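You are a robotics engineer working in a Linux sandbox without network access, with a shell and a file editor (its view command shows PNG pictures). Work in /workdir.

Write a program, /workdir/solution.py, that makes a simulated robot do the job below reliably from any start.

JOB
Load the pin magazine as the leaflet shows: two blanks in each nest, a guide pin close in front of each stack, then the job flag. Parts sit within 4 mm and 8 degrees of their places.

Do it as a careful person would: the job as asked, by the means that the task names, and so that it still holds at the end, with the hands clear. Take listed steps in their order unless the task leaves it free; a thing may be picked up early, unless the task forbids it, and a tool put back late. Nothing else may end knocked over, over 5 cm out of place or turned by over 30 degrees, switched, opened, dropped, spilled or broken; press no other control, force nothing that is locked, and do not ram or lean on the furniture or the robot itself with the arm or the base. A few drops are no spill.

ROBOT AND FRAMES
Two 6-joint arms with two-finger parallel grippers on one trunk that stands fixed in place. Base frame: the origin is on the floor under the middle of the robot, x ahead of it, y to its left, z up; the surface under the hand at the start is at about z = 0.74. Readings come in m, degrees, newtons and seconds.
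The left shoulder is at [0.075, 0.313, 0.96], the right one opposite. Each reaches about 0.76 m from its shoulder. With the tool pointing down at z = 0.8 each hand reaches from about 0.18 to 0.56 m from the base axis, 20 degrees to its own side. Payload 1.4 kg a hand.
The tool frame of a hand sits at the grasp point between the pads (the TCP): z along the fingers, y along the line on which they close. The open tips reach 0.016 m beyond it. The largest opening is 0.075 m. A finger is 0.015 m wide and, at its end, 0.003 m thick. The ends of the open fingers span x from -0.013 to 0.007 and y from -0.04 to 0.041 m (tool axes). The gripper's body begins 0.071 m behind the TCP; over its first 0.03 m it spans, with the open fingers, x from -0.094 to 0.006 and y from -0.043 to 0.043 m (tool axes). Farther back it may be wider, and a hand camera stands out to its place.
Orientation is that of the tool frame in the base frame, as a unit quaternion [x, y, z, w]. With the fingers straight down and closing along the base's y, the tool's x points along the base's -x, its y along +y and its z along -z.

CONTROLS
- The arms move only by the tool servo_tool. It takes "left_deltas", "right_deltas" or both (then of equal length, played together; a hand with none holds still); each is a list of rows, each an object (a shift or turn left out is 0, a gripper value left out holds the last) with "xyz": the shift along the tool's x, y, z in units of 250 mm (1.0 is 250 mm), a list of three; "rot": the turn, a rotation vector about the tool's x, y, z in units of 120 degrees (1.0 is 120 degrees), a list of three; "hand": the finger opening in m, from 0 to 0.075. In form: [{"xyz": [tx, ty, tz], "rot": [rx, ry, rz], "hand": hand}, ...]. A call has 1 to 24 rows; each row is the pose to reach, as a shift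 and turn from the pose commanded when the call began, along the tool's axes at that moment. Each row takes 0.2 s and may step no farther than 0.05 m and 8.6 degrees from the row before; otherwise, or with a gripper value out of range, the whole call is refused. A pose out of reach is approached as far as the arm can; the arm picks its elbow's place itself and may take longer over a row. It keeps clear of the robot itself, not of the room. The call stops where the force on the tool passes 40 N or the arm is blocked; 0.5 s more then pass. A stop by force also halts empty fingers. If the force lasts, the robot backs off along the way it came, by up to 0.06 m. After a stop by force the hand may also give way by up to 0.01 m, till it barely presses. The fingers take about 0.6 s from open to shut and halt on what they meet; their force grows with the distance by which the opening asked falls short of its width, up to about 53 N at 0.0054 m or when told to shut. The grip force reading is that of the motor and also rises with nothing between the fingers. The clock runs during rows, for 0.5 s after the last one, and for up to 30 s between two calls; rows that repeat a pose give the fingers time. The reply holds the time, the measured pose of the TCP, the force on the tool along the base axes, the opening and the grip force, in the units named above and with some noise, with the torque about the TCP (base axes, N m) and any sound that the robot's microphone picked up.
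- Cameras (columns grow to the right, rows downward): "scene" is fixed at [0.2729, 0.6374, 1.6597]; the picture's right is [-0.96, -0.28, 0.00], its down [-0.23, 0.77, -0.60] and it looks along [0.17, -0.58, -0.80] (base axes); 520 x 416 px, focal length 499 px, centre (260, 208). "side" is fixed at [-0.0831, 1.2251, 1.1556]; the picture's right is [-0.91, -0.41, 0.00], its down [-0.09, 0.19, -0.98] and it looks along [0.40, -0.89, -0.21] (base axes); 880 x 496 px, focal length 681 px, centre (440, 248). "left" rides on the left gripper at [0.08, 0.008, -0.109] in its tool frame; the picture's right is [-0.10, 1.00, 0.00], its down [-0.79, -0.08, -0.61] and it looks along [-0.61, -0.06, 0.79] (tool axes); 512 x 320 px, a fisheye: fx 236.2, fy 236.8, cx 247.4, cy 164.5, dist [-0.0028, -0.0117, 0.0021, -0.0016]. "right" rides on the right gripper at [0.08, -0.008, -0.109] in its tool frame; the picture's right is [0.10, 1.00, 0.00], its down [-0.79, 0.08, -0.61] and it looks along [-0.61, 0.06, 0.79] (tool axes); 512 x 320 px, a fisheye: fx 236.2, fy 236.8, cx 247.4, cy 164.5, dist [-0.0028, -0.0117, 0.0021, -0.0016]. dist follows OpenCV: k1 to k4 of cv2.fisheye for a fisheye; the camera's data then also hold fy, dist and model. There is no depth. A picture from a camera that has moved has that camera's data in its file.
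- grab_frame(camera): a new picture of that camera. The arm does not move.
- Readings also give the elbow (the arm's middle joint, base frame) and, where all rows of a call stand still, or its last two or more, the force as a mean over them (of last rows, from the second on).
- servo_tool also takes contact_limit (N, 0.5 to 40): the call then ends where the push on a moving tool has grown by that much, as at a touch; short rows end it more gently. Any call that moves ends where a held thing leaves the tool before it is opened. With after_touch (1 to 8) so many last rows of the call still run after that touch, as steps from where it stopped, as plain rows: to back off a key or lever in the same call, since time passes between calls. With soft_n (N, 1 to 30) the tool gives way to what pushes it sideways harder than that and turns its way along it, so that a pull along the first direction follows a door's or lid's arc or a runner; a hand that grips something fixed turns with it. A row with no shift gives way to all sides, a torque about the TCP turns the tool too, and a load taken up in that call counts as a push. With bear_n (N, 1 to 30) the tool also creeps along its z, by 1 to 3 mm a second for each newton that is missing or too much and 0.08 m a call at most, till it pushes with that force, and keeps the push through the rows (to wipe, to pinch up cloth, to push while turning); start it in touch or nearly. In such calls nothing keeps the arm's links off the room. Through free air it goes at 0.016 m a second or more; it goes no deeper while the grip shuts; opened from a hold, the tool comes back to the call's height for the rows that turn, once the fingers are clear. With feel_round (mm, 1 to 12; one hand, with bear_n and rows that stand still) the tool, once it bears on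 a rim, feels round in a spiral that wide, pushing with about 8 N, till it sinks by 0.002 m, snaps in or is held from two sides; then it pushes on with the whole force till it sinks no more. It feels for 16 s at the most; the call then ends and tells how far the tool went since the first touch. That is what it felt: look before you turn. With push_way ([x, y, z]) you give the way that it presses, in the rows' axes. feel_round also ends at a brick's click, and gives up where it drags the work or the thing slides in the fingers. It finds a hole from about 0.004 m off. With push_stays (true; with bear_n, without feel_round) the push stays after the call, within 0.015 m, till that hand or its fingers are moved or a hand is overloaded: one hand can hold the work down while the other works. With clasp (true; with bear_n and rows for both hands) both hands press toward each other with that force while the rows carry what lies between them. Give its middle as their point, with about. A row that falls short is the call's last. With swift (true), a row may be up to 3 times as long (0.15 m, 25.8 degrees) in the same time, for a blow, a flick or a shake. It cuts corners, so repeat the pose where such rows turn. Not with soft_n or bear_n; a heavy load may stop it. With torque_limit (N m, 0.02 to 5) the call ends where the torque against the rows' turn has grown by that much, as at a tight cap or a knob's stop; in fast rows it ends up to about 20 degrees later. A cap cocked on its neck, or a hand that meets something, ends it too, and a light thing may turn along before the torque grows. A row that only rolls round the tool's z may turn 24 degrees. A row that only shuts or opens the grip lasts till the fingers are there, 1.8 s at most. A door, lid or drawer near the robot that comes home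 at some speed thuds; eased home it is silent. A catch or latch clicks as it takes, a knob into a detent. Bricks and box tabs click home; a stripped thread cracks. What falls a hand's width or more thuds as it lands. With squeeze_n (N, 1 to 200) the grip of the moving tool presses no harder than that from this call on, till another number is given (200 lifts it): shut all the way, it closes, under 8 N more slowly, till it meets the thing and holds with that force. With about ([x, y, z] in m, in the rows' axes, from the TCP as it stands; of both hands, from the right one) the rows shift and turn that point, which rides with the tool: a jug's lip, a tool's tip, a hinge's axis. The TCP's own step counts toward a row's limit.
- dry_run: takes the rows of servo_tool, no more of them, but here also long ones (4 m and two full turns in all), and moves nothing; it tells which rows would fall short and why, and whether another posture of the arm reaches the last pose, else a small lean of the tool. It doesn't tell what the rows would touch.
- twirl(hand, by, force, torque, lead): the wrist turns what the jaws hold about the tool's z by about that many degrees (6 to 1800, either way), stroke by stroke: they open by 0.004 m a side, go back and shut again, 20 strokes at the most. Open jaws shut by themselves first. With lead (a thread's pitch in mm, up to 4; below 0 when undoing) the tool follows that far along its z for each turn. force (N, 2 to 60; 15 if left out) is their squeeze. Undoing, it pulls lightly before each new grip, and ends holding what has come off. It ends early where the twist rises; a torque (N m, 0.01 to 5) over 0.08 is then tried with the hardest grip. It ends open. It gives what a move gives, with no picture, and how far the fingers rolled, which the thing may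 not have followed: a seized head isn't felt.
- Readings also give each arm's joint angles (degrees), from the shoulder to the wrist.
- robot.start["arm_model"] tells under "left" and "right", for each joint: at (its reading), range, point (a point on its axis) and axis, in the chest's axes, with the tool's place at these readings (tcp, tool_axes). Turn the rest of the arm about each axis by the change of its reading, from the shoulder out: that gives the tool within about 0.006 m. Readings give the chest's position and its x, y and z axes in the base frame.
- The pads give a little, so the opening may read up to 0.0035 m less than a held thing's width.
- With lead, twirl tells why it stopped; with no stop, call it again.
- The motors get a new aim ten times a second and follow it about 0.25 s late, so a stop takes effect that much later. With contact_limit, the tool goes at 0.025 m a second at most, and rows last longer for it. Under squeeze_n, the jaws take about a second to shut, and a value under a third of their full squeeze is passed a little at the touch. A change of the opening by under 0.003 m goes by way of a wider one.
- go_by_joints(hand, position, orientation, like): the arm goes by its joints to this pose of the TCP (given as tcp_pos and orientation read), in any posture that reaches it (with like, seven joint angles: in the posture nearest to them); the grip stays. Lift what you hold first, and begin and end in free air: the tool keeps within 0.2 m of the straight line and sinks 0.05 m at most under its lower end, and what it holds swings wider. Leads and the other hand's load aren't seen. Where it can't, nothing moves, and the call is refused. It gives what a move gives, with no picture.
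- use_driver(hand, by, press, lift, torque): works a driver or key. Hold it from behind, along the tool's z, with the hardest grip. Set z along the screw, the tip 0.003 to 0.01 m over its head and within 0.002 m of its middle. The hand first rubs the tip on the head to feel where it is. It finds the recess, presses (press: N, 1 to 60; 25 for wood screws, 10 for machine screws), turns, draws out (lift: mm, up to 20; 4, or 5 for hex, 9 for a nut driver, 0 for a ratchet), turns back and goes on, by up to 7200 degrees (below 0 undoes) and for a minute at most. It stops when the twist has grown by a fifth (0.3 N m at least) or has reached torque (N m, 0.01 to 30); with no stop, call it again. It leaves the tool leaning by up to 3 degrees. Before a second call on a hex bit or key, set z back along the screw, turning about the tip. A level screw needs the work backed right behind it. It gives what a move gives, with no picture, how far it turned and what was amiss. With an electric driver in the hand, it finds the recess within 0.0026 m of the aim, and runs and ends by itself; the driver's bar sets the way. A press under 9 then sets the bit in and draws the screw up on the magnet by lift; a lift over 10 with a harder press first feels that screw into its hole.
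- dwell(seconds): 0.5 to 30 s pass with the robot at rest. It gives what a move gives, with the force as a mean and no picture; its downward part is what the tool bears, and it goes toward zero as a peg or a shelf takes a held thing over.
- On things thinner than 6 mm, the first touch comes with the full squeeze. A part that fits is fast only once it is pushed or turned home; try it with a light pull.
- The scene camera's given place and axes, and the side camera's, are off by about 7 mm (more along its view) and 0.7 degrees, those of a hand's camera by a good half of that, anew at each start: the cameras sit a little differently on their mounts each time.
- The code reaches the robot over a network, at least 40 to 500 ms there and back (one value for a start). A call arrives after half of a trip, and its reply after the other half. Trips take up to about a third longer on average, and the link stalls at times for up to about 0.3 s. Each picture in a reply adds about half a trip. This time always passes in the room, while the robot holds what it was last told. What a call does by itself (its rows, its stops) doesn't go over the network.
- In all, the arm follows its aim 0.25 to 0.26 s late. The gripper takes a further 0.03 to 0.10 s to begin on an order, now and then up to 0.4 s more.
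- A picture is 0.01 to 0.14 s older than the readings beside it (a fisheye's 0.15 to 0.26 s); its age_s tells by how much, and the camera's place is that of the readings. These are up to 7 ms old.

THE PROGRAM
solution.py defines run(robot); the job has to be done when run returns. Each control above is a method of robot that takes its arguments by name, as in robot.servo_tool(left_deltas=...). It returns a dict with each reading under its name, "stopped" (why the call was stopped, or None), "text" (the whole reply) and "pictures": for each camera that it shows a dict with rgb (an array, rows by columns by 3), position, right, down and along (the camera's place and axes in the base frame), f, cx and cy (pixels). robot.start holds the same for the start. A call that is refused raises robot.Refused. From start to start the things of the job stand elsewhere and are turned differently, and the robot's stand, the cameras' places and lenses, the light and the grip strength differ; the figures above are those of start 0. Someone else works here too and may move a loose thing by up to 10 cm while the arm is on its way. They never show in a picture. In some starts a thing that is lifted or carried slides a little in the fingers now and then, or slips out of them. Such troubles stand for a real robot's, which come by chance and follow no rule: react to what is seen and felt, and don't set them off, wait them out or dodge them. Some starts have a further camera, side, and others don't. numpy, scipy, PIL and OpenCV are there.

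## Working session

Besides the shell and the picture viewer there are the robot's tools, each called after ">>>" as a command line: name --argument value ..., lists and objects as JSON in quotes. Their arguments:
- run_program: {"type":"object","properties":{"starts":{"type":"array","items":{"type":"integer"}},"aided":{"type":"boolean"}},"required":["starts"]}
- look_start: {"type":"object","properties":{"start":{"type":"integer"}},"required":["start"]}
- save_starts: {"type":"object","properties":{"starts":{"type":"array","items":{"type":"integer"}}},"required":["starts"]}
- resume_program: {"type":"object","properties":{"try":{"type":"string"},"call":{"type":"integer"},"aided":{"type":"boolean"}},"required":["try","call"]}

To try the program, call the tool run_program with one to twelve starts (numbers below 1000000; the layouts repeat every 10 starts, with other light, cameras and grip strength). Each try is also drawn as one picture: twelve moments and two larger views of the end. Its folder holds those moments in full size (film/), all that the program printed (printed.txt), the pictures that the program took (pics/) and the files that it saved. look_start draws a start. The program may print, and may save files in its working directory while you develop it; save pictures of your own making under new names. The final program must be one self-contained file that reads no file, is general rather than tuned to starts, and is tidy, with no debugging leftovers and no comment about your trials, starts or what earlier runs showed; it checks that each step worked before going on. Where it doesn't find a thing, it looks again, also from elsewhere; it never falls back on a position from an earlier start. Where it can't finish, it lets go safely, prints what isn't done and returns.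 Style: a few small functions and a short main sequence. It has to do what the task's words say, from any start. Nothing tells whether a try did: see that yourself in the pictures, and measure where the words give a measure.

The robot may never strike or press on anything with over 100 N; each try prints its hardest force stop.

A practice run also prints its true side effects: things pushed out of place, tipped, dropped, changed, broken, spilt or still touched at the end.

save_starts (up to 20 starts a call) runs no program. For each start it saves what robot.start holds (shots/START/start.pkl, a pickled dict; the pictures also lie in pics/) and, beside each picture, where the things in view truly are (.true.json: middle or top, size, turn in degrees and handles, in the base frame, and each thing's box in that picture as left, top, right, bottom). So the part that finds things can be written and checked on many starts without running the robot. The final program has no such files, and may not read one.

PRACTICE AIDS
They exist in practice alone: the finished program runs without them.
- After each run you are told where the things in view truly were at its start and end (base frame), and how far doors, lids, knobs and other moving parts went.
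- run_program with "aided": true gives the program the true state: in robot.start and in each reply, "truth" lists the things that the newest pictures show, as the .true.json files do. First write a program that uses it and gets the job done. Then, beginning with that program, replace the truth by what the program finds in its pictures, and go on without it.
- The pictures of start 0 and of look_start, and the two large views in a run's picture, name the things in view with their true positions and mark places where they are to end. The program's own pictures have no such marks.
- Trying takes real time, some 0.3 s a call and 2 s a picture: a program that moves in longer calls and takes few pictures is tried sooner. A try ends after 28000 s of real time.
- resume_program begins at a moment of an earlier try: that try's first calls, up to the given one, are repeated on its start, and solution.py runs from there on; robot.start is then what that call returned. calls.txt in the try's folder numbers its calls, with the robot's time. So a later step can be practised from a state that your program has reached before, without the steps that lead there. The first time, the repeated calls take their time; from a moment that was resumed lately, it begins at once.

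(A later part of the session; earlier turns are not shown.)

```bash
cd /workdir && cat src/3_arm.py src/4_plan.py
```

```text
# ---------------------------------------------------------------- arms

JOINTS = [0, 1, 3, 4, 5, 6]
FRICTION = np.array([0.25, 0.78, 0.42, 0.4, 0.34, 0.4]) * DEG
STIFFNESS = np.array([80, 80, 80, 10, 10, 10])  # N m / rad
OWN_LOAD = 0.5  # N of the hand's weight that the motors don't make up for
SLACK = np.array([0.1, 0.15, 0.15, 0.25, 0.25, 0.25]) * DEG
BACKLASH, STEP_NOISE, STAND_TILT = 0.13 * DEG, 0.08 * DEG, -0.9 * DEG
JOINT_CHOICES = np.array(list(product((0, 1), repeat=6)))
EMPTY = 5 * MM
SAFE_HEIGHT, SAFE_RADIUS = TABLE + 0.125, 0.57


def pose_gap(goal, pose):
    """Shift and turn from a pose to the goal, along the base axes."""
    turn = goal[..., :3, :3] @ np.swapaxes(pose[..., :3, :3], -1, -2)
    return np.concatenate([place_of(goal) - place_of(pose), turn_of(turn)], -1)


def steps_between(start, end, stride):
    """Evenly spaced poses after start and up to end, none more than one servo row apart."""
    shift, turn = twist_of(inv(start) @ end).reshape(2, 3)
    count = 1 + int(max(norm(shift) / stride, norm(turn) / (8 * DEG)))
    shares = np.arange(1, count + 1)[:, None] / count
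    return start @ frame(shares * shift, shares * turn)


class Linkage:
    """The kinematics of one arm."""

    def __init__(self, start, side):
        model = {key: np.array(value, float) for key, value in start["arm_model"][side].items()}
        chest = frame(start["chest position"], turn_of(np.array(start["chest axes"]).T))
        self.tool = chest @ frame(model["tcp"], turn_of(model["tool_axes"].T))
        self.points, self.axes = apply(chest, model["point"][JOINTS]), unit(model["axis"][JOINTS]) @ chest[:3, :3].T
        self.zero, self.base = model["at"][JOINTS] * DEG, level(self.points[0])
        self.low = (model["range"][JOINTS, 0] + [5, 5, 27, 4, 5, 5]) * DEG  # a straighter elbow is unsteady
        self.high = (model["range"][JOINTS, 1] - [5, 5, 15, 4, 5, 5]) * DEG
        self.screws = np.zeros((6, 4, 4))
        self.screws[:, :3, :3] = np.cross(np.eye(3), self.axes[:, None])
        self.screws[:, :3, 3] = np.cross(self.points, self.axes)

    def links(self, angles):
        turn = (angles - self.zero)[..., None, None]
        links = np.eye(4) + np.sin(turn) * self.screws + (1 - np.cos(turn)) * (self.screws @ self.screws)
        for i in range(1, 6):
            links[..., i, :, :] = links[..., i - 1, :, :] @ links[..., i, :, :]
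        return links

    def forward(self, angles):
        return self.links(angles)[..., 5, :, :] @ self.tool

    def jacobian(self, angles):
        links = self.links(angles)
        axes = (links[..., :3, :3] @ self.axes[..., None])[..., 0]
        levers = place_of(links[..., 5:, :, :] @ self.tool) - apply(links, self.points[:, None])[..., 0, :]
        return np.swapaxes(np.concatenate([np.cross(axes, levers), axes], -1), -1, -2)

    def limited(self, angles):
        return np.clip(angles, self.low, self.high)

    def facing(self, goals):
        """A relaxed posture turned toward each goal."""
        swing = wrapped(bearing(place_of(goals) - self.base) - bearing(self.points[3] - self.base))
        relaxed = np.r_[self.zero[0], np.array([30, 90, 45, 90, 0]) * DEG]
        return relaxed + np.multiply.outer(swing * self.axes[0, 2], np.eye(6)[0])

    def inverse(self, goals, angles, error):
        """Readings that bring the tool nearest to the goals, place before turn, if the joints are off by error."""
        for lever in np.r_[np.geomspace(0.3, 0.05, 10), [0.05] * 4]:
            weights = np.repeat([1, lever], 3)[:, None]
            gap = weights * pose_gap(goals, self.forward(angles + error))[..., None]
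            slopes = np.swapaxes(weights * self.jacobian(angles + error), -1, -2)
            damping = (1e-6 + 0.2 * (gap ** 2).sum(-2, keepdims=True)) * np.eye(6)
            for _ in range(2):
                step = np.linalg.solve(slopes @ np.swapaxes(slopes, -1, -2) + damping, slopes @ gap)[..., 0]
                slopes = slopes * np.where(step > 0, angles < self.high, angles > self.low)[..., None]
            angles = self.limited(angles + step)
        return angles


class Arm:
    """One arm with its camera. Its pose is where the tool is believed to be, not where it is read."""

    shape = None

    def __init__(self, scene, side):
        self.scene, self.side, self.robot, self.belief = scene, side, scene.robot, scene.belief
        self.linkage = Linkage(self.robot.start, side)
        self.stand = Body(self.belief, None, None, frame(self.linkage.points[0], STAND_TILT * Y),
                          spread((8, 3, 2.5), (0.2, 0.4, 0)))
        self.offset = self.belief.add(np.array([0.7, 0.9, 0.7, 2.2, 2.3, 2.7]) * DEG)
        self.sag = self.belief.add(np.array([0, 1, 0.8, 1, 1.5, 0]) * DEG)
        self.slack = self.belief.add(SLACK)
        self.slots = np.r_[self.stand.slot, self.offset, self.sag, self.slack]
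        self.angles, self.lash, self.droop, self.load = self.linkage.zero, 0.0, np.zeros(6), 0.0
        self.read(self.robot.start)
        self.aim, self.was_stopped = self.linkage.forward(self.angles), False
        mount = inv(self.aim) @ camera_pose(self.robot.start["pictures"][side])
        self.camera = Body(self.belief, None, self, mount, spread((3, 3, 6), 0.4))

    def read(self, reply):
        angles = np.array(reply[f"{self.side}_joint angles"])[JOINTS] * DEG
        slopes = self.linkage.jacobian(angles)[:3]
        gap = reply[f"{self.side}_tcp_pos"] - place_of(self.linkage.forward(angles))
        angles += slopes.T @ np.linalg.solve(slopes @ slopes.T + 0.003 * np.eye(3), gap)
        change = angles - self.angles
        self.belief.forget(self.slack, SLACK, np.exp(-0.01 - norm(change) / (25 * DEG)))
        self.lash = np.clip(self.lash - change[0], -BACKLASH, BACKLASH)
        self.angles, self.levers, self.opening = angles, slopes[2], reply[f"{self.side}_opening"]
        self.force = np.array(reply[f"{self.side}_ft_force"])  #D

    @property
    def error(self):
        mean = self.belief.mean
        return mean[self.offset] + mean[self.sag] * self.levers + mean[self.slack] + self.lash * np.eye(6)[0]

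    @property
    def pose(self):
        return self.poses_at(self.angles)

    @property
    def held(self):
        return next((body for body in self.scene.bodies if body.parent is self), None)

    @property
    def drift(self):
        return self.stand.pose @ frame(-self.linkage.points[0])

    def poses_at(self, angles):
        return self.drift @ self.linkage.forward(angles + self.error)

    def solve(self, goals, near=None):
        near = self.linkage.facing(goals) if near is None else near
        return self.linkage.inverse(inv(self.drift) @ goals, near, self.error)

    def view(self):
        return View(self.robot.grab_frame(camera=self.side)["pictures"][self.side], self.camera, self.opening)

    def send(self, aims, **hand):
        for first in range(0, len(aims), 24):
            chunk = np.array(aims[first:first + 24])
            rows = [{"xyz": (step[:3] / 0.25).tolist(), "rot": (step[3:] / (120 * DEG)).tolist(), **hand}
                    for step in twist_of(inv(self.aim) @ chunk)]
            reply = self.robot.servo_tool(**{f"{self.side}_deltas": rows})
            self.read(reply)
            self.aim = chunk[-1]
            if reply["stopped"] or "out of reach" in reply["text"]:
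                self.aim, self.was_stopped = self.linkage.forward(self.angles), True
                raise Setback(f"the {self.side} arm stopped: {reply['stopped'] or 'out of reach'}")
            if self.held and self.opening < EMPTY:
                raise Setback(f"the {self.held.shape.name} is no longer between the fingers")

    def renew_aim(self):
        """After a stop the commanded pose is known only roughly, so command one outright."""
        self.was_stopped = False
        self.read(self.robot.go_by_joints(
            hand=self.side, position=place_of(self.aim).tolist(), like=np.insert(self.angles / DEG, 2, 0).tolist(),
            orientation=Rotation.from_matrix(self.aim[:3, :3]).as_quat().tolist()))

    def grip(self, opening):
        self.send([self.aim] * 3, hand=float(np.clip(opening, 0, WIDEST)))

    def follow(self, path, free=True, push=0):
        """Pass through rows of joint readings, leading each joint by its friction and droop; push is in N, down."""
        ways = np.tanh(np.diff(np.vstack([self.angles, path]), axis=0) / (0.05 * DEG))
        aims = [self.aim]
        lift = (OWN_LOAD + self.load - push) * self.linkage.jacobian(path)[:, 2] / STIFFNESS
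        led = np.maximum(path + lift + self.droop + FRICTION * ways, self.linkage.low - 2.2 * DEG)
        for aim in self.linkage.forward(led):
            aims += list(steps_between(aims[-1], aim, 0.048))
        self.send(aims[1:] + aims[-1:] * 2)
        DBG.moves.append((self.side, DBG.n, free, path[-1], self.droop + lift[-1], ways[-1], self.angles, bool(self.held)))  #D
        if free:
            self.droop = np.clip(self.droop + 0.45 * (path[-1] - self.angles), -1.5 * DEG, 1.5 * DEG)

    def line(self, goal, stride=0.02, free=True, push=0):
        path = [self.angles]
        for pose in steps_between(self.pose, goal, stride):
            path.append(self.solve(pose, path[-1]))
        self.follow(np.array(path[1:]), free, push)

    def settle(self, goal, tolerance, point=PAD, tries=8):
        """Creep until a point of the tool is where the goal has it, moving as few joints as will do."""
        weights = np.array([1, 1, 0.6, 0.04, 0.04, 0.02])
        for allowed in np.linspace(tolerance, 1.6 * tolerance, tries):
            gap = weights * pose_gap(goal @ frame(point), self.pose @ frame(point))
            DBG.line.append(f"({norm(gap) * 1e3:.1f})")  #D
            if norm(gap[:3]) < allowed and norm(gap[3:]) < max(allowed, MM):
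                return
            slopes = self.linkage.jacobian(self.angles + self.error)
            slopes[:3] += np.cross(slopes[3:].T, self.pose[:3, :3] @ point).T
            choices = weights[:, None] * slopes * JOINT_CHOICES[1:, None]
            steps = self.linkage.limited(self.angles + np.linalg.pinv(choices) @ gap) - self.angles
            left = gap - np.einsum("nij,nj->ni", choices, steps)
            cost = (left ** 2).sum(1) + STEP_NOISE ** 2 * (choices ** 2).sum((1, 2)) + 1e-4 * (steps ** 2).sum(1)
            self.follow(self.angles + steps[[cost.argmin()]])

    def raised(self, poses):
        """The poses lifted till the hand and its load are above all things."""
        points = hand_points(self.opening)
        if self.held:
            points = np.vstack([points, apply(self.held.local, shape_points(self.held.shape))])
        return shifted(poses, np.maximum(SAFE_HEIGHT - apply(poses, points)[..., 2:].min(-2), 0) * UP)

    def cross_to(self, goal):
        """Rise, and swing to a pose straight above the goal with the hand drawn in."""
        above = self.raised(self.pose)
        if above[2, 3] > self.pose[2, 3] + 5 * MM:
            self.line(above)
        if self.was_stopped:
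            self.renew_aim()
        end = self.solve(self.raised(goal), self.solve(goal))
        path = np.linspace(self.angles, end, 3 + int(abs(end - self.angles).max() / (5 * DEG)))
        poses = self.raised(self.poses_at(path))
        out = level(place_of(poses)) - self.linkage.base
        swung = np.minimum(abs(bearing(out) - bearing(out[0])), abs(bearing(out) - bearing(out[-1])))
        inward = np.clip(norm(out, axis=1) - SAFE_RADIUS, 0, swung)
        self.follow(self.solve(shifted(poses, -inward[:, None] * unit(out)), path)[1:])

    def park(self):
        out = np.sign(self.linkage.base[1]) * 80 * DEG
        goal = shifted(hand_turn(out, 15 * DEG), self.linkage.base + 0.27 * heading(out) + 0.98 * UP)
        if norm(place_of(goal) - place_of(self.pose)) > 0.06:
            self.cross_to(goal)

    def face(self, point, distance, pitch, swing=0.0):
        """Bring the camera to look at a point from above the things."""
        turn = hand_turn(bearing(point - self.linkage.base) + swing, pitch)
        sighted = place_of(self.camera.local) + distance * unit(np.array([-0.35, 0, 0.94]))
        self.cross_to(shifted(turn, point - turn[:3, :3] @ sighted))

    def lay_down(self, spot):
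        """Lower what is held onto the table as it sits in the fingers, and let go."""
        part, turn = self.held, hand_turn(bearing(spot - self.linkage.base), 25 * DEG)
        points = apply(turn, np.vstack([TIP_CORNERS, apply(part.local, shape_points(part.shape))]))
        goal = shifted(turn, spot - points[points[:, 2].argmin()])
        self.cross_to(goal)
        self.line(goal, 0.01, free=False)
        part.lose()
        self.grip(WIDEST)

    def sight_fingers(self, view):
        return match(view, self, lambda: fingers_outline(self.opening), 0.6)


# ---------------------------------------------------------------- choosing grips

# Start and end are the part's poses on its parent and on the seat's; grip is the tool's pose on the part.
Move = namedtuple("Move", "cost arm part grip start seat end slides", defaults=(False,))
# Start is the tool's pose from the part's place, sweep the changes of the joints, end the part's pose after it.
Nudge = namedtuple("Nudge", "cost arm part start sweep end")

PITCHES = np.array([0, 12, 24, 35, 45, 52, 56, 59, 61, 63, 90, 115, 135]) * DEG
SPINS = frame(turn=np.outer(np.arange(0, 360, 10) * DEG, UP))
PICK_GAP, RELEASE_GAP = 20 * MM, 9 * MM
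RELAY_COST = 4
EASY_MARGINS, LIMIT_COSTS = np.array([15, 15, 25, 15, 15, 15]) * DEG, np.array([1, 1, 3, 1, 1, 1])


def width_of(shape, grip):
    solid = shape.solids[-1]
    return 2 * (solid.half[0] if solid.is_round else solid.half @ abs(grip[:2, 1]).round())


def jaw_points(shape, grip, gap):
    """Points on the hand as it opens by the gap round a part."""
    width = width_of(shape, grip)
    return np.vstack([hand_points(width + gap), finger_points(width, 1), finger_points(width, -1)])


def grips_of(shape, lying=False, pasts=(6,)):
    """Costs and poses of the tool on a part, with the fingertips some mm past its axis."""
    costs, grips = [], []
    for quarter, pitch, (shallow, height), past in product(
            range(4 if shape is FLAG else 1), PITCHES[lying | (PITCHES < 1.2)], enumerate(shape.tip_heights), pasts):
        turn = hand_turn(0, pitch)
        corners = apply(turn, TIP_CORNERS)
        grip = shifted(turn, (past * MM - corners[:, 0].max(), 0, height * MM - corners[:, 2].min()))
        costs.append(0.7 * shallow + min(3 * (pitch - 32 * DEG) ** 2, 1) + (pasts[0] - past) / 3)
        grips.append(frame(turn=quarter * np.pi / 2 * UP) @ grip)
    return np.array(costs), np.array(grips)


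def likenesses(shape, pose):
    """Costs and poses that all describe a part as the given pose does."""
    poses = pose[None] if shape is FLAG else pose @ SPINS
    if is_lying(pose) and shape is not FLAG:
        poses = np.vstack([poses, poses @ frame(shape.solids[0].height * UP, np.pi * X)])
    return 20 * poses[:, 2, 1] ** 2 * (shape is not FLAG), poses


def ends_of(seat):
    """Costs and poses in which a part may be let go at a seat."""
    costs, poses = likenesses(seat.shape, seat.pose)
    if seat.shape is FLAG:
        return np.array([0, 3.0 * RELAY_COST]), seat.pose @ SPINS[::len(SPINS) // 2]
    if in_hole(seat):
        return costs, shifted(poses, 6 * MM * UP)
    if not is_blank(seat.shape) or seat.parent.shape is not MAGAZINE:
        return costs, poses
    rim, ways = seat.shape.solids[0].half[0] * X, [(0, 0, 0), (2, 0, 7), (5, 7, 7), (7, 13, 0)]
    poses = [shifted(poses @ frame(-rim, -lean * DEG * Y) @ frame(rim), -short * MM * Y) for _, short, lean in ways]
    return np.repeat([way[0] for way in ways], len(costs)), np.vstack(poses)


def reach_cost(arm, tools):
    """How near each pose brings the arm to its joint limits; infinite if out of reach."""
    costs = np.full(tools.shape[:-2], np.inf)
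    near = norm(level(place_of(tools) - 0.16 * tools[..., :3, 2]) - arm.linkage.base, axis=-1) < 0.62
    near &= tools[..., 2, 2] < -0.2
    if near.any():
        angles = arm.solve(tools[near])
        miss = norm(pose_gap(tools[near], arm.poses_at(angles)) / spread(1, 1), axis=-1)
        margin = np.minimum(angles - arm.linkage.low, arm.linkage.high - angles)
        strain = ramp(margin, EASY_MARGINS, 0) ** 2 @ LIMIT_COSTS + 0.1 * angles[:, 5] ** 2
        costs[near] = np.where(miss < 1, strain, np.inf)
    return costs


def room_cost(clearance):
    return np.where(clearance > MM, 6 * MM / np.clip(clearance, MM, 12 * MM) - 0.5, np.inf)


def best_holds(arm, shape, grips, parent, choices, gap, skip, shifts=np.zeros((1, 3))):
    """For each grip, the cost and the pose of the part that suits the arm best among the choices."""
    tools = shifted((parent.pose @ choices[1] @ grips[:, None])[:, :, None], shifts)
    costs = choices[0] + reach_cost(arm, tools).max(2)
    for grip, row, row_tools in zip(grips, costs, tools):
        points, best = jaw_points(shape, grip, gap), np.inf
        for batch in np.array_split(np.argsort(row), 1 + len(row) // 12):
            batch = batch[row[batch] < best]
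            if len(batch):
                row[batch] += room_cost(arm.scene.clearance(row_tools[batch], points, skip).min(1))
                best = min(best, row[batch].min())
    return costs.min(1), choices[1][costs.argmin(1)]


def free_spots(scene, arms, count):
    """Places on the table with room round them, within reach of both arms."""
    spots = lattice(np.arange(0.3, 0.58, 0.025), np.arange(-0.35, 0.36, 0.025), [TABLE])
    room = scene.distance(spots + 0.01 * UP, enough=0.11)
    reach = np.max([norm(level(spots) - arm.linkage.base, axis=1) for arm in arms], 0)
    score, found = np.where(room > 0.055, 3 * room - reach, -np.inf), []
    while len(found) < count and score.max() > -np.inf:
        found.append(spots[score.argmax()])
        score[norm(spots - found[-1], axis=1) < 0.08] = -np.inf
    return found


def side_seats(scene, arms, part):
    """Free places where a part can be set down to be gripped anew."""
    shape, spots = part.shape, free_spots(scene, arms, 6)
    poses = [frame(spot) for spot in spots if is_blank(shape)]
    if is_lying(part.pose):
        poses += [frame(spot, yaw * DEG * UP) @ laid_down(shape)
                  for spot, yaw in product(spots[:4], range(0, 360 if shape is FLAG else 180, 45))]
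    return ([Seat("a free spot", shape, scene.table, pose) for pose in poses]
            + [seat for seat in scene.hole_seats(shape) if scene.is_free(seat, [part], 4 * MM)])


def stack_of(scene, part):
    """The part, with the blank that it stands on or that stands on it."""
    return [body for body in scene.bodies if body is part
            or body.shape is part.shape and norm(level(place_of(body.pose - part.pose))) < 3 * MM]


def slides(scene, arms, part, seat):
    """Moves that shift a standing blank a short way; for that the very fingertips will do."""
    costs, grips = grips_of(part.shape, pasts=(6, 0))
    shift = level(place_of(seat.parent.pose @ seat.pose - part.pose))
    for arm in arms:
        holds = best_holds(arm, part.shape, grips, part.parent, likenesses(part.shape, part.local), RELEASE_GAP,
                           stack_of(scene, part), np.outer([0, 1], shift))
        for cost, grip, start in zip(costs + holds[0], grips, holds[1]):
            end = inv(seat.parent.pose) @ shifted(part.parent.pose @ start, shift)
            yield Move(cost, arm, part, grip, start, seat, end, True)


def nudges(scene, arms, part):
    """Turns of the wrist that sweep a far blank nearer with the edge of one finger. The hand is rolled for
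    that: with the camera underneath it could not be held flat enough."""
    place, radius = place_of(part.pose), part.shape.solids[0].half[0]
    arm = min(arms, key=lambda arm: norm(place - arm.linkage.base))
    for pitch, roll, side, hook in product((60, 70, 78), (60, 85), (-1, 1), (-5, 0, 8, 16)):
        axes = frame(turn=(bearing(place - arm.linkage.base) + side * hook * DEG) * UP)
        hand = hand_turn(0, pitch * DEG) @ frame(turn=side * roll * DEG * UP) @ frame(side * WIDEST / 2 * Y - TIP)
        tips = lattice(np.arange(5, 18, 2) * MM, [-side * (radius + 5 * MM)], [19 * MM])
        starts = axes @ shifted(hand, tips)
        costs = 4 * RELAY_COST - 0.3 * (hook + tips[:, 0] / MM) + reach_cost(arm, shifted(starts, place))
        start, sweep = starts[costs.argmin()], np.outer(np.arange(0, 21, 2) * -side * DEG, np.eye(6)[4])
        tools = arm.poses_at(arm.solve(shifted(start, place)) + sweep)
        passed = level(place_of(tools @ inv(start) @ axes @ frame((10 * MM, -side * 5 * MM, 0)))) + TABLE * UP
        room = min(scene.clearance(tools, hand_points(WIDEST), [part]).min(),
                   scene.distance(passed + 0.01 * UP, [part], 0.05).min() - radius)
        yield Nudge(costs.min() + room_cost(room - 3 * MM), arm, part, start, sweep, frame(passed[-1]))


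def carries(scene, arms, parts, seat):
    """Rounds of moves for like parts: to the seat if there is one, to a side seat, and nearer to an arm."""
    shape, lying, held = parts[0].shape, is_lying(parts[0].pose), parts[0].parent in arms
    costs, grips = grips_of(shape, lying, (3.5,) if lying and not is_blank(shape) else (6,))
    if held:
        costs, grips = np.r_[0, costs], np.vstack([inv(parts[0].local)[None], grips])
        picks = {(parts[0].parent, parts[0]): (np.r_[0, np.inf + costs[1:]], [None] * len(grips))}
    else:
        picks = {(arm, part): best_holds(arm, shape, grips, part.parent, likenesses(shape, resting(part)),
                                         PICK_GAP, [part]) for arm, part in product(arms, parts)}

    def ends(goal, gap):
        skip = parts if len(parts) == 1 else []
        return {arm: best_holds(arm, shape, grips, goal.parent, ends_of(goal), gap, skip) for arm in arms}

    def moves(goal, goal_ends, extra):
        return [Move(cost, arm, part, grip, start, goal, end) for (arm, part), (pick, starts) in picks.items()
                for cost, grip, start, end in zip(costs + pick + goal_ends[arm][0] + extra, grips, starts,
                                                  goal_ends[arm][1])]

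    final = ends(seat, RELEASE_GAP) if seat else dict.fromkeys(arms, (0, None))
    yield moves(seat, final, 0) if seat else []
    found = []
    for side_seat in side_seats(scene, arms, parts[0]):
        between = ends(side_seat, PICK_GAP)
        # From a lying seat it is enough that the part can be stood up.
        enough = np.where(is_lying(side_seat.pose) & (grips[:, 2, 2] < -0.3), 3 * RELAY_COST, np.inf)
        onward = min((costs + between[arm][0] + np.minimum(final[arm][0], enough)).min() for arm in arms)
        found += moves(side_seat, between, RELAY_COST + onward)
    yield [move for move in found if scene.is_free(move.seat, [move.part])]
    if is_blank(shape) and not lying:
        near = [part for (_, part), (pick, _) in picks.items() if pick.min() < 1]
        yield [move for part in parts if part not in near for move in nudges(scene, arms, part)]


def cheapest(rounds, random, variety):
    """The best move from rounds of ever more roundabout ones; variety keeps a failed move from being repeated."""
    best = None
    for moves in rounds:
        moves = [move._replace(cost=move.cost + variety * random.random()) for move in moves if move.cost < np.inf]
        best = min(moves + [best] * bool(best), key=lambda move: move.cost, default=None)
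        if best and best.cost < RELAY_COST + 1:
            break
    return best
```

```bash
cd /workdir && cat src/5_job.py; cat fall.py; cat x5.py
```

```text
# ---------------------------------------------------------------- the job

TRIES = 12
# Views of the magazine: how far along it, from what distance, at what pitch and swing of the hand.
BEARINGS = ((0, 0.34, 15, 0), (0, 0.3, 40, 0), (0.08, 0.26, 25, 35), (-0.08, 0.26, 25, -35))
# Views of the table: the bearing from the left arm's base, the distance from it and the pitch of the hand.
SWEEP = ((-25, 0.5, 15), (10, 0.5, 15), (-5, 0.64, 30), (-50, 0.42, 5), (40, 0.42, 5), (-5, 0.36, 0))
# Aims for a hole, in mm ahead of the hand: under load the foot of a pin skates away from it.
PECKS = (-0.5, -1.2, 0.2, -2, 1, -3)


def tool_for(move, front, lift, ahead=0):
    """The tool's pose that holds the part some mm in front of its end, above it and ahead of the hand."""
    tool = move.end @ inv(move.part.local)
    shift = np.array([0, -front, lift]) + ahead * np.cross(tool[:3, 1], UP)
    return move.seat.parent.pose @ shifted(tool, shift * MM)


class Loader:
    def __init__(self, robot):
        self.scene = Scene(robot)
        self.arms = [Arm(self.scene, side) for side in ("left", "right")]
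        self.troubles = (Setback, robot.Refused)
        self.tries = Counter()

    @property
    def held(self):
        return [arm.held for arm in self.arms if arm.held]

    def attempt(self, step, *arguments):
        try:
            step(*arguments)
        except self.troubles as trouble:
            DBG("SETBACK", step.__name__, trouble)  #D
            print(f"Setback: {trouble}.")
            return False
        return True

    def make_way(self, arm=None):
        for other in self.arms:
            if other is not arm:
                other.park()

    def look(self, arm, *wanted, again=True):
        """Take a picture with a hand and sight what it shows; tells whether the wanted things were found."""
        scene, view = self.scene, arm.view()
        near = sorted(scene.bodies, key=lambda body: norm(place_of(body.pose) - place_of(arm.pose)))
        wanted = [body for body in wanted if body.shape]
        loose = [body for body in near if body in wanted or body.parent is scene.table]
        found = {body: scene.track(view, body, body in loose, 0.5 if body in wanted else 0.8)
                 for body in dict.fromkeys([scene.magazine, scene.rack, *wanted, *near[:7]]) if body in near}
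        lost = [body for body in loose if body.misses >= 2 and body not in self.held]
        if any(body.parent is scene.rack for body in lost) and not found[scene.rack]:
            lost = [scene.rack]
        for body in lost:
            DBG("LOST", body.shape.name)  #D
            body.lose()
        gone = [body.shape.name for body in wanted if body not in scene.bodies]
        scene.survey(view)
        if gone:
            raise Setback(f"the {gone[0]} is not where it was")
        DBG("look", arm.side, DBG.true(scene, wanted[0]) if wanted else "", "F", arm.force)  #D
        if again and any(found[body] is False for body in wanted):
            scene.belief.widen(arm.slack, 3 * SLACK)
            return self.look(arm, *wanted, again=False)
        return all(found[body] for body in wanted)

    def look_at(self, arm, point, distance, pitch, swing=0, wanted=()):
        self.make_way(arm)
        arm.face(point, distance, pitch * DEG, swing * DEG)
        self.look(arm, *wanted)

    def visit(self, body, swing=0):
        """Look with the nearer hand at where a body is, or last was."""
        point = level(place_of(body.pose)) + (TABLE + 0.03) * UP
        arm = min(self.arms, key=lambda arm: norm(point - arm.linkage.base))
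        pitch = np.interp(norm(level(point) - arm.linkage.base), (0.35, 0.7), (0, 35))
        self.attempt(self.look_at, arm, point, 0.28, pitch, swing, [body] * (body in self.scene.bodies))

    def look_from_afar(self):
        scene = self.scene
        self.make_way()
        for name in scene.cameras:
            view = scene.fixed_view(name)
            for body in scene.bodies:
                scene.sight(view, body, 0.75)
            scene.survey(view)
        DBG("survey", len(scene.missing))  #D

    def search(self, wanted):
        """Look for wanted things that are missing: where they last were, all over the table, and from afar."""
        for swing, body in product((0, 35, -35), wanted):
            if not body.parent and body.was_seen:
                self.visit(body, swing)
        for views, arm in product((SWEEP[:2], SWEEP[2:]), self.arms):
            for angle, distance, pitch in views:
                if not all(body.parent for body in wanted):
                    base = arm.linkage.base
                    point = base + distance * heading(np.sign(base[1]) * angle * DEG) + TABLE * UP
                    self.attempt(self.look_at, arm, point, 0.32, pitch)
        if not all(body.parent for body in wanted):
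            self.look_from_afar()

    def get_bearings(self):
        """Find the things, and learn the errors of each arm from several views of the magazine."""
        magazine = self.scene.magazine
        self.look_from_afar()
        for arm, (along, distance, pitch, swing) in product(self.arms, BEARINGS):
            self.search([magazine])
            if not magazine.parent:
                raise Setback("the magazine is nowhere to be seen")
            self.attempt(self.look_at, arm, place_of(magazine.pose @ frame((along, 0, 0.03))), distance, pitch, swing)
            if not swing:
                arm.sight_fingers(arm.view())
        self.search(self.scene.things)

    def home_in(self, arm, wanted, goal_now, tolerance, point=PAD):
        """Creep and look by turns until a picture confirms that the tool is at the goal."""
        for _ in range(4):
            arm.settle(goal_now(), tolerance, point)
            seen = self.look(arm, *wanted)
            off = norm(apply(goal_now() - arm.pose, point[None])[0, :2])
            if seen and off < 1.6 * tolerance:
                return
        if off > 3 * tolerance:
            raise Setback(f"the {arm.side} hand stays {off / MM:.0f} mm off its goal")

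    def check_room(self, move, tool, gap):
        points, skip = jaw_points(move.part.shape, move.grip, gap), stack_of(self.scene, move.part)
        if self.scene.clearance(tool, points, skip) < -2 * MM:
            raise Setback("something is in the hand's way")

    def approach(self, arm, part, goal_now, opening):
        """Bring the opened hand to a pose just over a part, and make sure that the part is there."""
        arm.cross_to(goal_now())
        arm.grip(opening)
        self.look(arm, part)
        arm.line(goal_now())
        if not self.look(arm, part):
            part.lose()
            raise Setback(f"the {part.shape.name} does not show clearly")

    def grasp(self, move):
        arm, part, grip = move.arm, move.part, move.grip
        part.put(part.parent, move.start, 0.6 * looseness(part, move.start))
        width, gap = width_of(part.shape, grip), RELEASE_GAP if move.slides else PICK_GAP
        top = apply(part.pose, shape_points(part.shape))[:, 2].max()
        over = (top - apply(part.pose @ grip, TIP_CORNERS)[:, 2].min() + 14 * MM) * UP
        self.approach(arm, part, lambda: shifted(part.pose @ grip, over), width + gap)
        self.check_room(move, part.pose @ grip, gap)
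        arm.settle(shifted(part.pose @ grip, over), gap / 7)
        arm.line(part.pose @ grip, 0.01)
        self.home_in(arm, [part], lambda: part.pose @ grip, 1.2 * MM)
        arm.grip(0)
        DBG("closed", arm.opening, arm.force)  #D
        if not 0.8 * width - 2 * MM < arm.opening < width + 2 * MM:
            shut = arm.opening
            arm.grip(width + gap)
            raise Setback(f"the fingers shut to {shut / MM:.0f} mm on a {part.shape.name}")
        play = twist_of(inv(arm.pose) @ part.pose @ grip) * [1, 0, 1, 0, 1, 0]
        part.put(arm, frame(play[:3], play[3:]) @ inv(grip), spread((1.2, 0.5, 1.2), (0.4, 0.8, 0.4)))
        arm.load = part.shape.weight

    def bring(self, move, stand_off, hover):
        """Carry the part through the air till it hovers just in front of its seat."""
        arm, wanted = move.arm, [move.part, move.seat.parent]
        arm.line(shifted(arm.pose, 35 * MM * UP), 0.007)
        arm.cross_to(tool_for(move, stand_off, hover))
        self.look(arm, *wanted)
        if not self.scene.is_free(move.seat):
            raise Setback("something is in the part's way")
        arm.line(tool_for(move, stand_off, hover + 8), 0.015)
        self.look(arm, *wanted)
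        arm.line(tool_for(move, stand_off / 4, hover + 2), 0.008)

    def line_up(self, move, tolerance, *offsets):
        self.home_in(move.arm, [move.part, move.seat.parent], lambda: tool_for(move, *offsets), tolerance,
                     place_of(move.part.local))

    def set_down(self, move):
        """Lower the part with a small push backward, so that a blank lies against its fixed pins."""
        if move.slides:
            move.arm.line(tool_for(move, 1.5, 3), 0.005, free=False)
        else:
            self.bring(move, 20, 3)
        self.line_up(move, MM, 1.5, 3)
        move.arm.line(tool_for(move, -2, 1), 0.002, free=False)
        move.arm.load = 0
        move.arm.line(tool_for(move, -2, -1), 0.002, free=False)

    def insert(self, move):
        """Lower a pin or the flag into its hole; if it catches on the rim, lift it and aim a little aside."""
        arm, part, plate = move.arm, move.part, move.seat.parent
        rim = PLATE - move.end[2, 3] / MM

        def depth():
            self.look(arm, part, plate)
            DBG("depth", ahead, place_of(inv(plate.pose @ move.seat.pose) @ part.pose) / MM + [0, 0, HOLE_FLOOR - PLATE])  #D
            return PLATE - (inv(plate.pose) @ part.pose)[2, 3] / MM

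        self.bring(move, 8, rim + 5)
        for ahead in PECKS:
            self.line_up(move, 0.8 * MM, 0, rim + 5, ahead)
            for push in (0, 2.5):
                arm.line(tool_for(move, 0, rim - 4, ahead), 0.003, free=False, push=push)
            if depth() > 1.5:
                arm.line(tool_for(move, 0, 0), 0.003, free=False)
                if depth() > 6.5:
                    return
            arm.line(tool_for(move, 0, rim + 7), 0.005, free=False)
            self.scene.belief.widen(part.slot, spread(0, (0, 1.5, 0)))
            self.look(arm, part, plate)
        raise Setback(f"the {part.shape.name} does not go into its hole")

    def let_go(self, move):
        arm, part, seat = move.arm, move.part, move.seat
        stands = is_blank(part.shape) and not is_lying(seat.pose)
        rest = shifted(seat.pose, stands * level(place_of(inv(seat.parent.pose) @ part.pose - seat.pose)))
        width = width_of(part.shape, inv(part.local))
        part.put(seat.parent, rest, 0.6 * looseness(seat, rest) + in_hole(seat) * spread(2.5 * UP, 0))
        arm.grip(width + RELEASE_GAP)
        arm.load = 0
        arm.line(shifted(arm.pose, 0.04 * UP - 4 * MM * seat.parent.pose[:3, 1]), 0.008)
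        self.look(arm, part)

    def carry(self, move):
        DBG("MOVE", move.seat.name, move.arm.side, round(move.cost, 1), "slide" * move.slides, "pitch", round(np.degrees(np.arccos(-move.grip[2, 2]))), "spin", round(wrapped(bearing(move.end[:3, 1]) - np.pi) / DEG), "tip", apply(move.grip, TIP[None])[0] * 1e3, "off", place_of(move.end - move.seat.pose) * 1e3)  #D
        self.make_way(move.arm)
        if not move.arm.held:
            self.grasp(move)
        if in_hole(move.seat):
            self.insert(move)
        else:
            self.set_down(move)
        self.let_go(move)

    def nudge(self, move):
        arm, part = move.arm, move.part
        DBG("MOVE nudge", arm.side, round(move.cost, 1), "pitch", round(np.degrees(np.arccos(-move.start[2, 2]))), "roll", round(np.degrees(np.arcsin(move.start[2, 1]))), place_of(move.end - part.pose) / MM)  #D

        def start(lift=0.0):
            return shifted(move.start, place_of(part.pose) + lift * UP)

        self.make_way(arm)
        self.approach(arm, part, lambda: start(0.03), WIDEST)
        arm.settle(start(0.03), 3 * MM, tries=3)
        arm.line(start(), 0.005)
        arm.settle(start(), 2 * MM, tries=3)
        arm.follow(arm.angles + move.sweep, free=False)
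        arm.line(shifted(arm.pose, 0.04 * UP), 0.008)
        part.put(None, move.end, 0)
        self.look(arm)
        self.search([part])
        DBG("nudged", place_of(part.pose - move.end) / MM)  #D

    def parts_for(self, seat):
        """The parts to choose from: what is held, what is nearly in place, what is astray, or the spare ones."""
        scene = self.scene
        if self.held or scene.occupant(seat)[0]:
            return self.held or [scene.occupant(seat)[0]]
        seated = [scene.occupant(other)[0] for other in scene.seats]
        spare = [body for body in scene.bodies if body.shape is seat.shape and body not in seated]
        astray = [body for body in spare if is_lying(body.pose)
                  or body.parent is not scene.rack and body.pose[2, 3] > TABLE + 3 * MM]
        if not spare or not scene.magazine.parent:
            raise Setback(f"no {seat.shape.name} is in sight" if scene.magazine.parent else "the magazine is gone")
        return astray[:1] or spare

    def moves_for(self, parts, seat):
        scene = self.scene
        there = scene.occupant(seat)[0] if seat else None
        if parts == [there] and is_blank(seat.shape):
            return [slides(scene, self.arms, there, seat)]
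        fits = seat and parts[0].shape is seat.shape and there in (None, parts[0])
        return carries(scene, self.arms, parts, seat if fits else None)

    def work_on(self, seat):
        """Make one move toward filling a seat; without a seat, put aside what is held."""
        DBG.states[DBG.n] = dump_state(self)  #D
        variety = 0.5 * max(self.tries[seat.name] - 3, 0) if seat else 2
        parts = self.parts_for(seat)
        move = cheapest(self.moves_for(parts, seat), self.scene.belief.random, variety)
        if not move:
            for part in [] if self.held else parts:
                self.visit(part)
            raise Setback(f"no grip brings a {parts[0].shape.name} to its place")
        if isinstance(move, Nudge):
            self.nudge(move)
        else:
            self.carry(move)

    def recover(self):
        """After a setback, feel what is still held and look for what is missing."""
        for part in self.held:
            arm = part.parent
            if not self.attempt(arm.grip, 0) and arm.opening < EMPTY:
                part.lose()
        self.search(self.scene.things)

    def open_seats(self, current=None):
        """The seats whose part is not in place; the current one is judged more strictly at first."""
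        return [seat for seat in self.scene.seats if self.scene.occupant(seat)[1]
                > (min(0.4 + 0.1 * self.tries[seat.name], 0.9) if seat is current else 0.9)]

    def inspect(self):
        """Look over the loaded magazine with both hands; a part that neither finds counts as missing."""
        scene = self.scene
        parts = [body for body in scene.bodies if body.shape.tip_heights]
        for body in parts:
            body.misses = 0
        for arm in self.arms:
            self.make_way(arm)
            arm.face(place_of(scene.magazine.pose) + 0.05 * UP, 0.28, 25 * DEG)
            view = arm.view()
            for body in scene.bodies:
                scene.track(view, body, False)
            DBG("inspect", [body.misses for body in parts])  #D
        for body in parts:
            DBG("final", body.shape.name, DBG.true(scene, body))  #D
            if body.misses == len(self.arms):
                body.lose()

    def load(self):
        seat = None
        while seats := self.open_seats(seat):
            seat = seats[0]
            self.tries[seat.name] += 1
            if self.tries[seat.name] > TRIES:
                return
            if not self.attempt(self.work_on, seat):
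                self.attempt(self.recover)
            if not self.open_seats(seat):
                self.attempt(self.inspect)

    def finish(self):
        """Put down what is held, clear the hands away and report."""
        for _ in range(2):
            if self.held and not self.attempt(self.work_on, None):
                self.attempt(self.recover)
        for part, spot in zip(self.held, free_spots(self.scene, self.arms, 1)):
            self.attempt(part.parent.lay_down, spot)
        self.attempt(self.make_way)
        left = [seat.name for seat in self.open_seats()]
        print(f"Not done: {', '.join(left)}." if left else "The magazine is loaded.")


def run(robot):
    loader = Loader(robot)
    if loader.attempt(loader.get_bearings):
        loader.load()
    loader.finish()
"passive replay of searches after drops"
from st import *
from dr import drops
import io,contextlib,re,glob,time
def play(L,r,a,b,each=None):
    for i in range(a,b):
        name,k,rep=r.log[i]
        if name=='grab_frame':
            r.i=DBG.n=i
            if k['camera'] in('left','right'):
                L.look(L.arms[k['camera']=='right'])
                if each: each(i+1)
        else:
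            for x in L.arms:
                if f'{x.side}_deltas' in k or k.get('hand')==x.side: x.read(rep)
def judge(L,b,T):
    h=max(x.foot[2]+x.height for x in b.shape.solids)/2; m=DBG.mag
    e=apply(frame([*m['centre'][:2],TABLE],m['yaw']*DEG*UP)@inv(L.scene.magazine.pose)@b.pose,h*UP[None])[0]
    t=min((t for t in T if t['name']==b.shape.name),key=lambda t:norm(t['centre']-e),default=None)
    if t is None or norm(t['centre']-e)>.02: return f'FALSE {b.shape.name[:2]}{e.round(2)}'
    return f"{b.shape.name[:2]}{((e-t['centre'])*1e3).round().astype(int)} {np.degrees(np.arccos(b.pose[2,2].clip(-1,1))):.0f}/{t['tilt']}"
if __name__=='__main__':
    DBG.quiet=len(sys.argv)<3; DBG.keep=not DBG.quiet
    for x in drops():
        if not re.search(sys.argv[1],f"{x['run'][-2:]}:{x['n']}"): continue
        L,r=state(x['run'],x['n']); sc=L.scene; [setattr(b,"patches",[]) for b in sc.things]; miss=sc.missing; when={}; T=[]; t0=time.time()
        def each(n):
            T.extend(DBG.truth)
            for b in miss:
                if b.parent and b not in when: when[b]=len(seen)
            seen.append(n)
        seen=[]; play(L,r,x['n'],x['end'],each)
        print(f"{x['run'][-2:]}:{x['n']}",x['name'][:2],f'{time.time()-t0:.0f}s',' | '.join(f'v{when[b]} '+judge(L,b,T) if b.parent else 'MISS '+b.shape.name[:2] for b in miss),flush=True)
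    if DBG.views: cv2.imwrite('v/a.png',np.vstack([DBG.draw(v,2)[160:] for v in DBG.views[-3:]])[:,:,::-1])

def run(robot):
    L=Loader(robot); L.get_bearings(); sc=L.scene; rnd=np.random.default_rng(int(abs(robot.start['left_tcp_pos'][0])*1e5))
    sc.survey=lambda view:None
    for i in (12,8,9,10,11,2,3,2):
        seat=sc.seats[i]
        try:
            move=cheapest(L.moves_for(L.parts_for(seat),seat),rnd,0); arm,part=move.arm,move.part
            L.make_way(arm); L.grasp(move)
            h=rnd.uniform(40,85); off=rnd.normal(0,2,2)
            arm.line(shifted(arm.pose,35*MM*UP),.007)
            arm.line(shifted(arm.pose@frame(turn=is_blank(part.shape)*(i==2)*25*DEG*Y),np.r_[off,h-35]*MM),.007)
            DBG('DROP',part.shape.name,round(h),off)
            robot.servo_tool(**{f'{arm.side}_deltas':[{'hand':arm.opening+.004}]*3})
            part.lose(); arm.grip(0)
            DBG.states[DBG.n]=dump_state_no(L); DBG('PART',sc.things.index(part))
            for swing in (0,35,-35): L.visit(part,swing)
            DBG('RESULT',[(t['name'][:2],t['centre'],t['tilt']) for t in DBG.truth if t['name']==part.shape.name and norm(np.array(t['centre'][:2])-part.pose[:2,3])<.2])
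        except Setback as e: DBG('SETBACK',e)
    L.make_way()
def dump_state_no(L):
    s=L.scene.__dict__.pop('survey'); d=dump_state(L); L.scene.survey=s; return d
```

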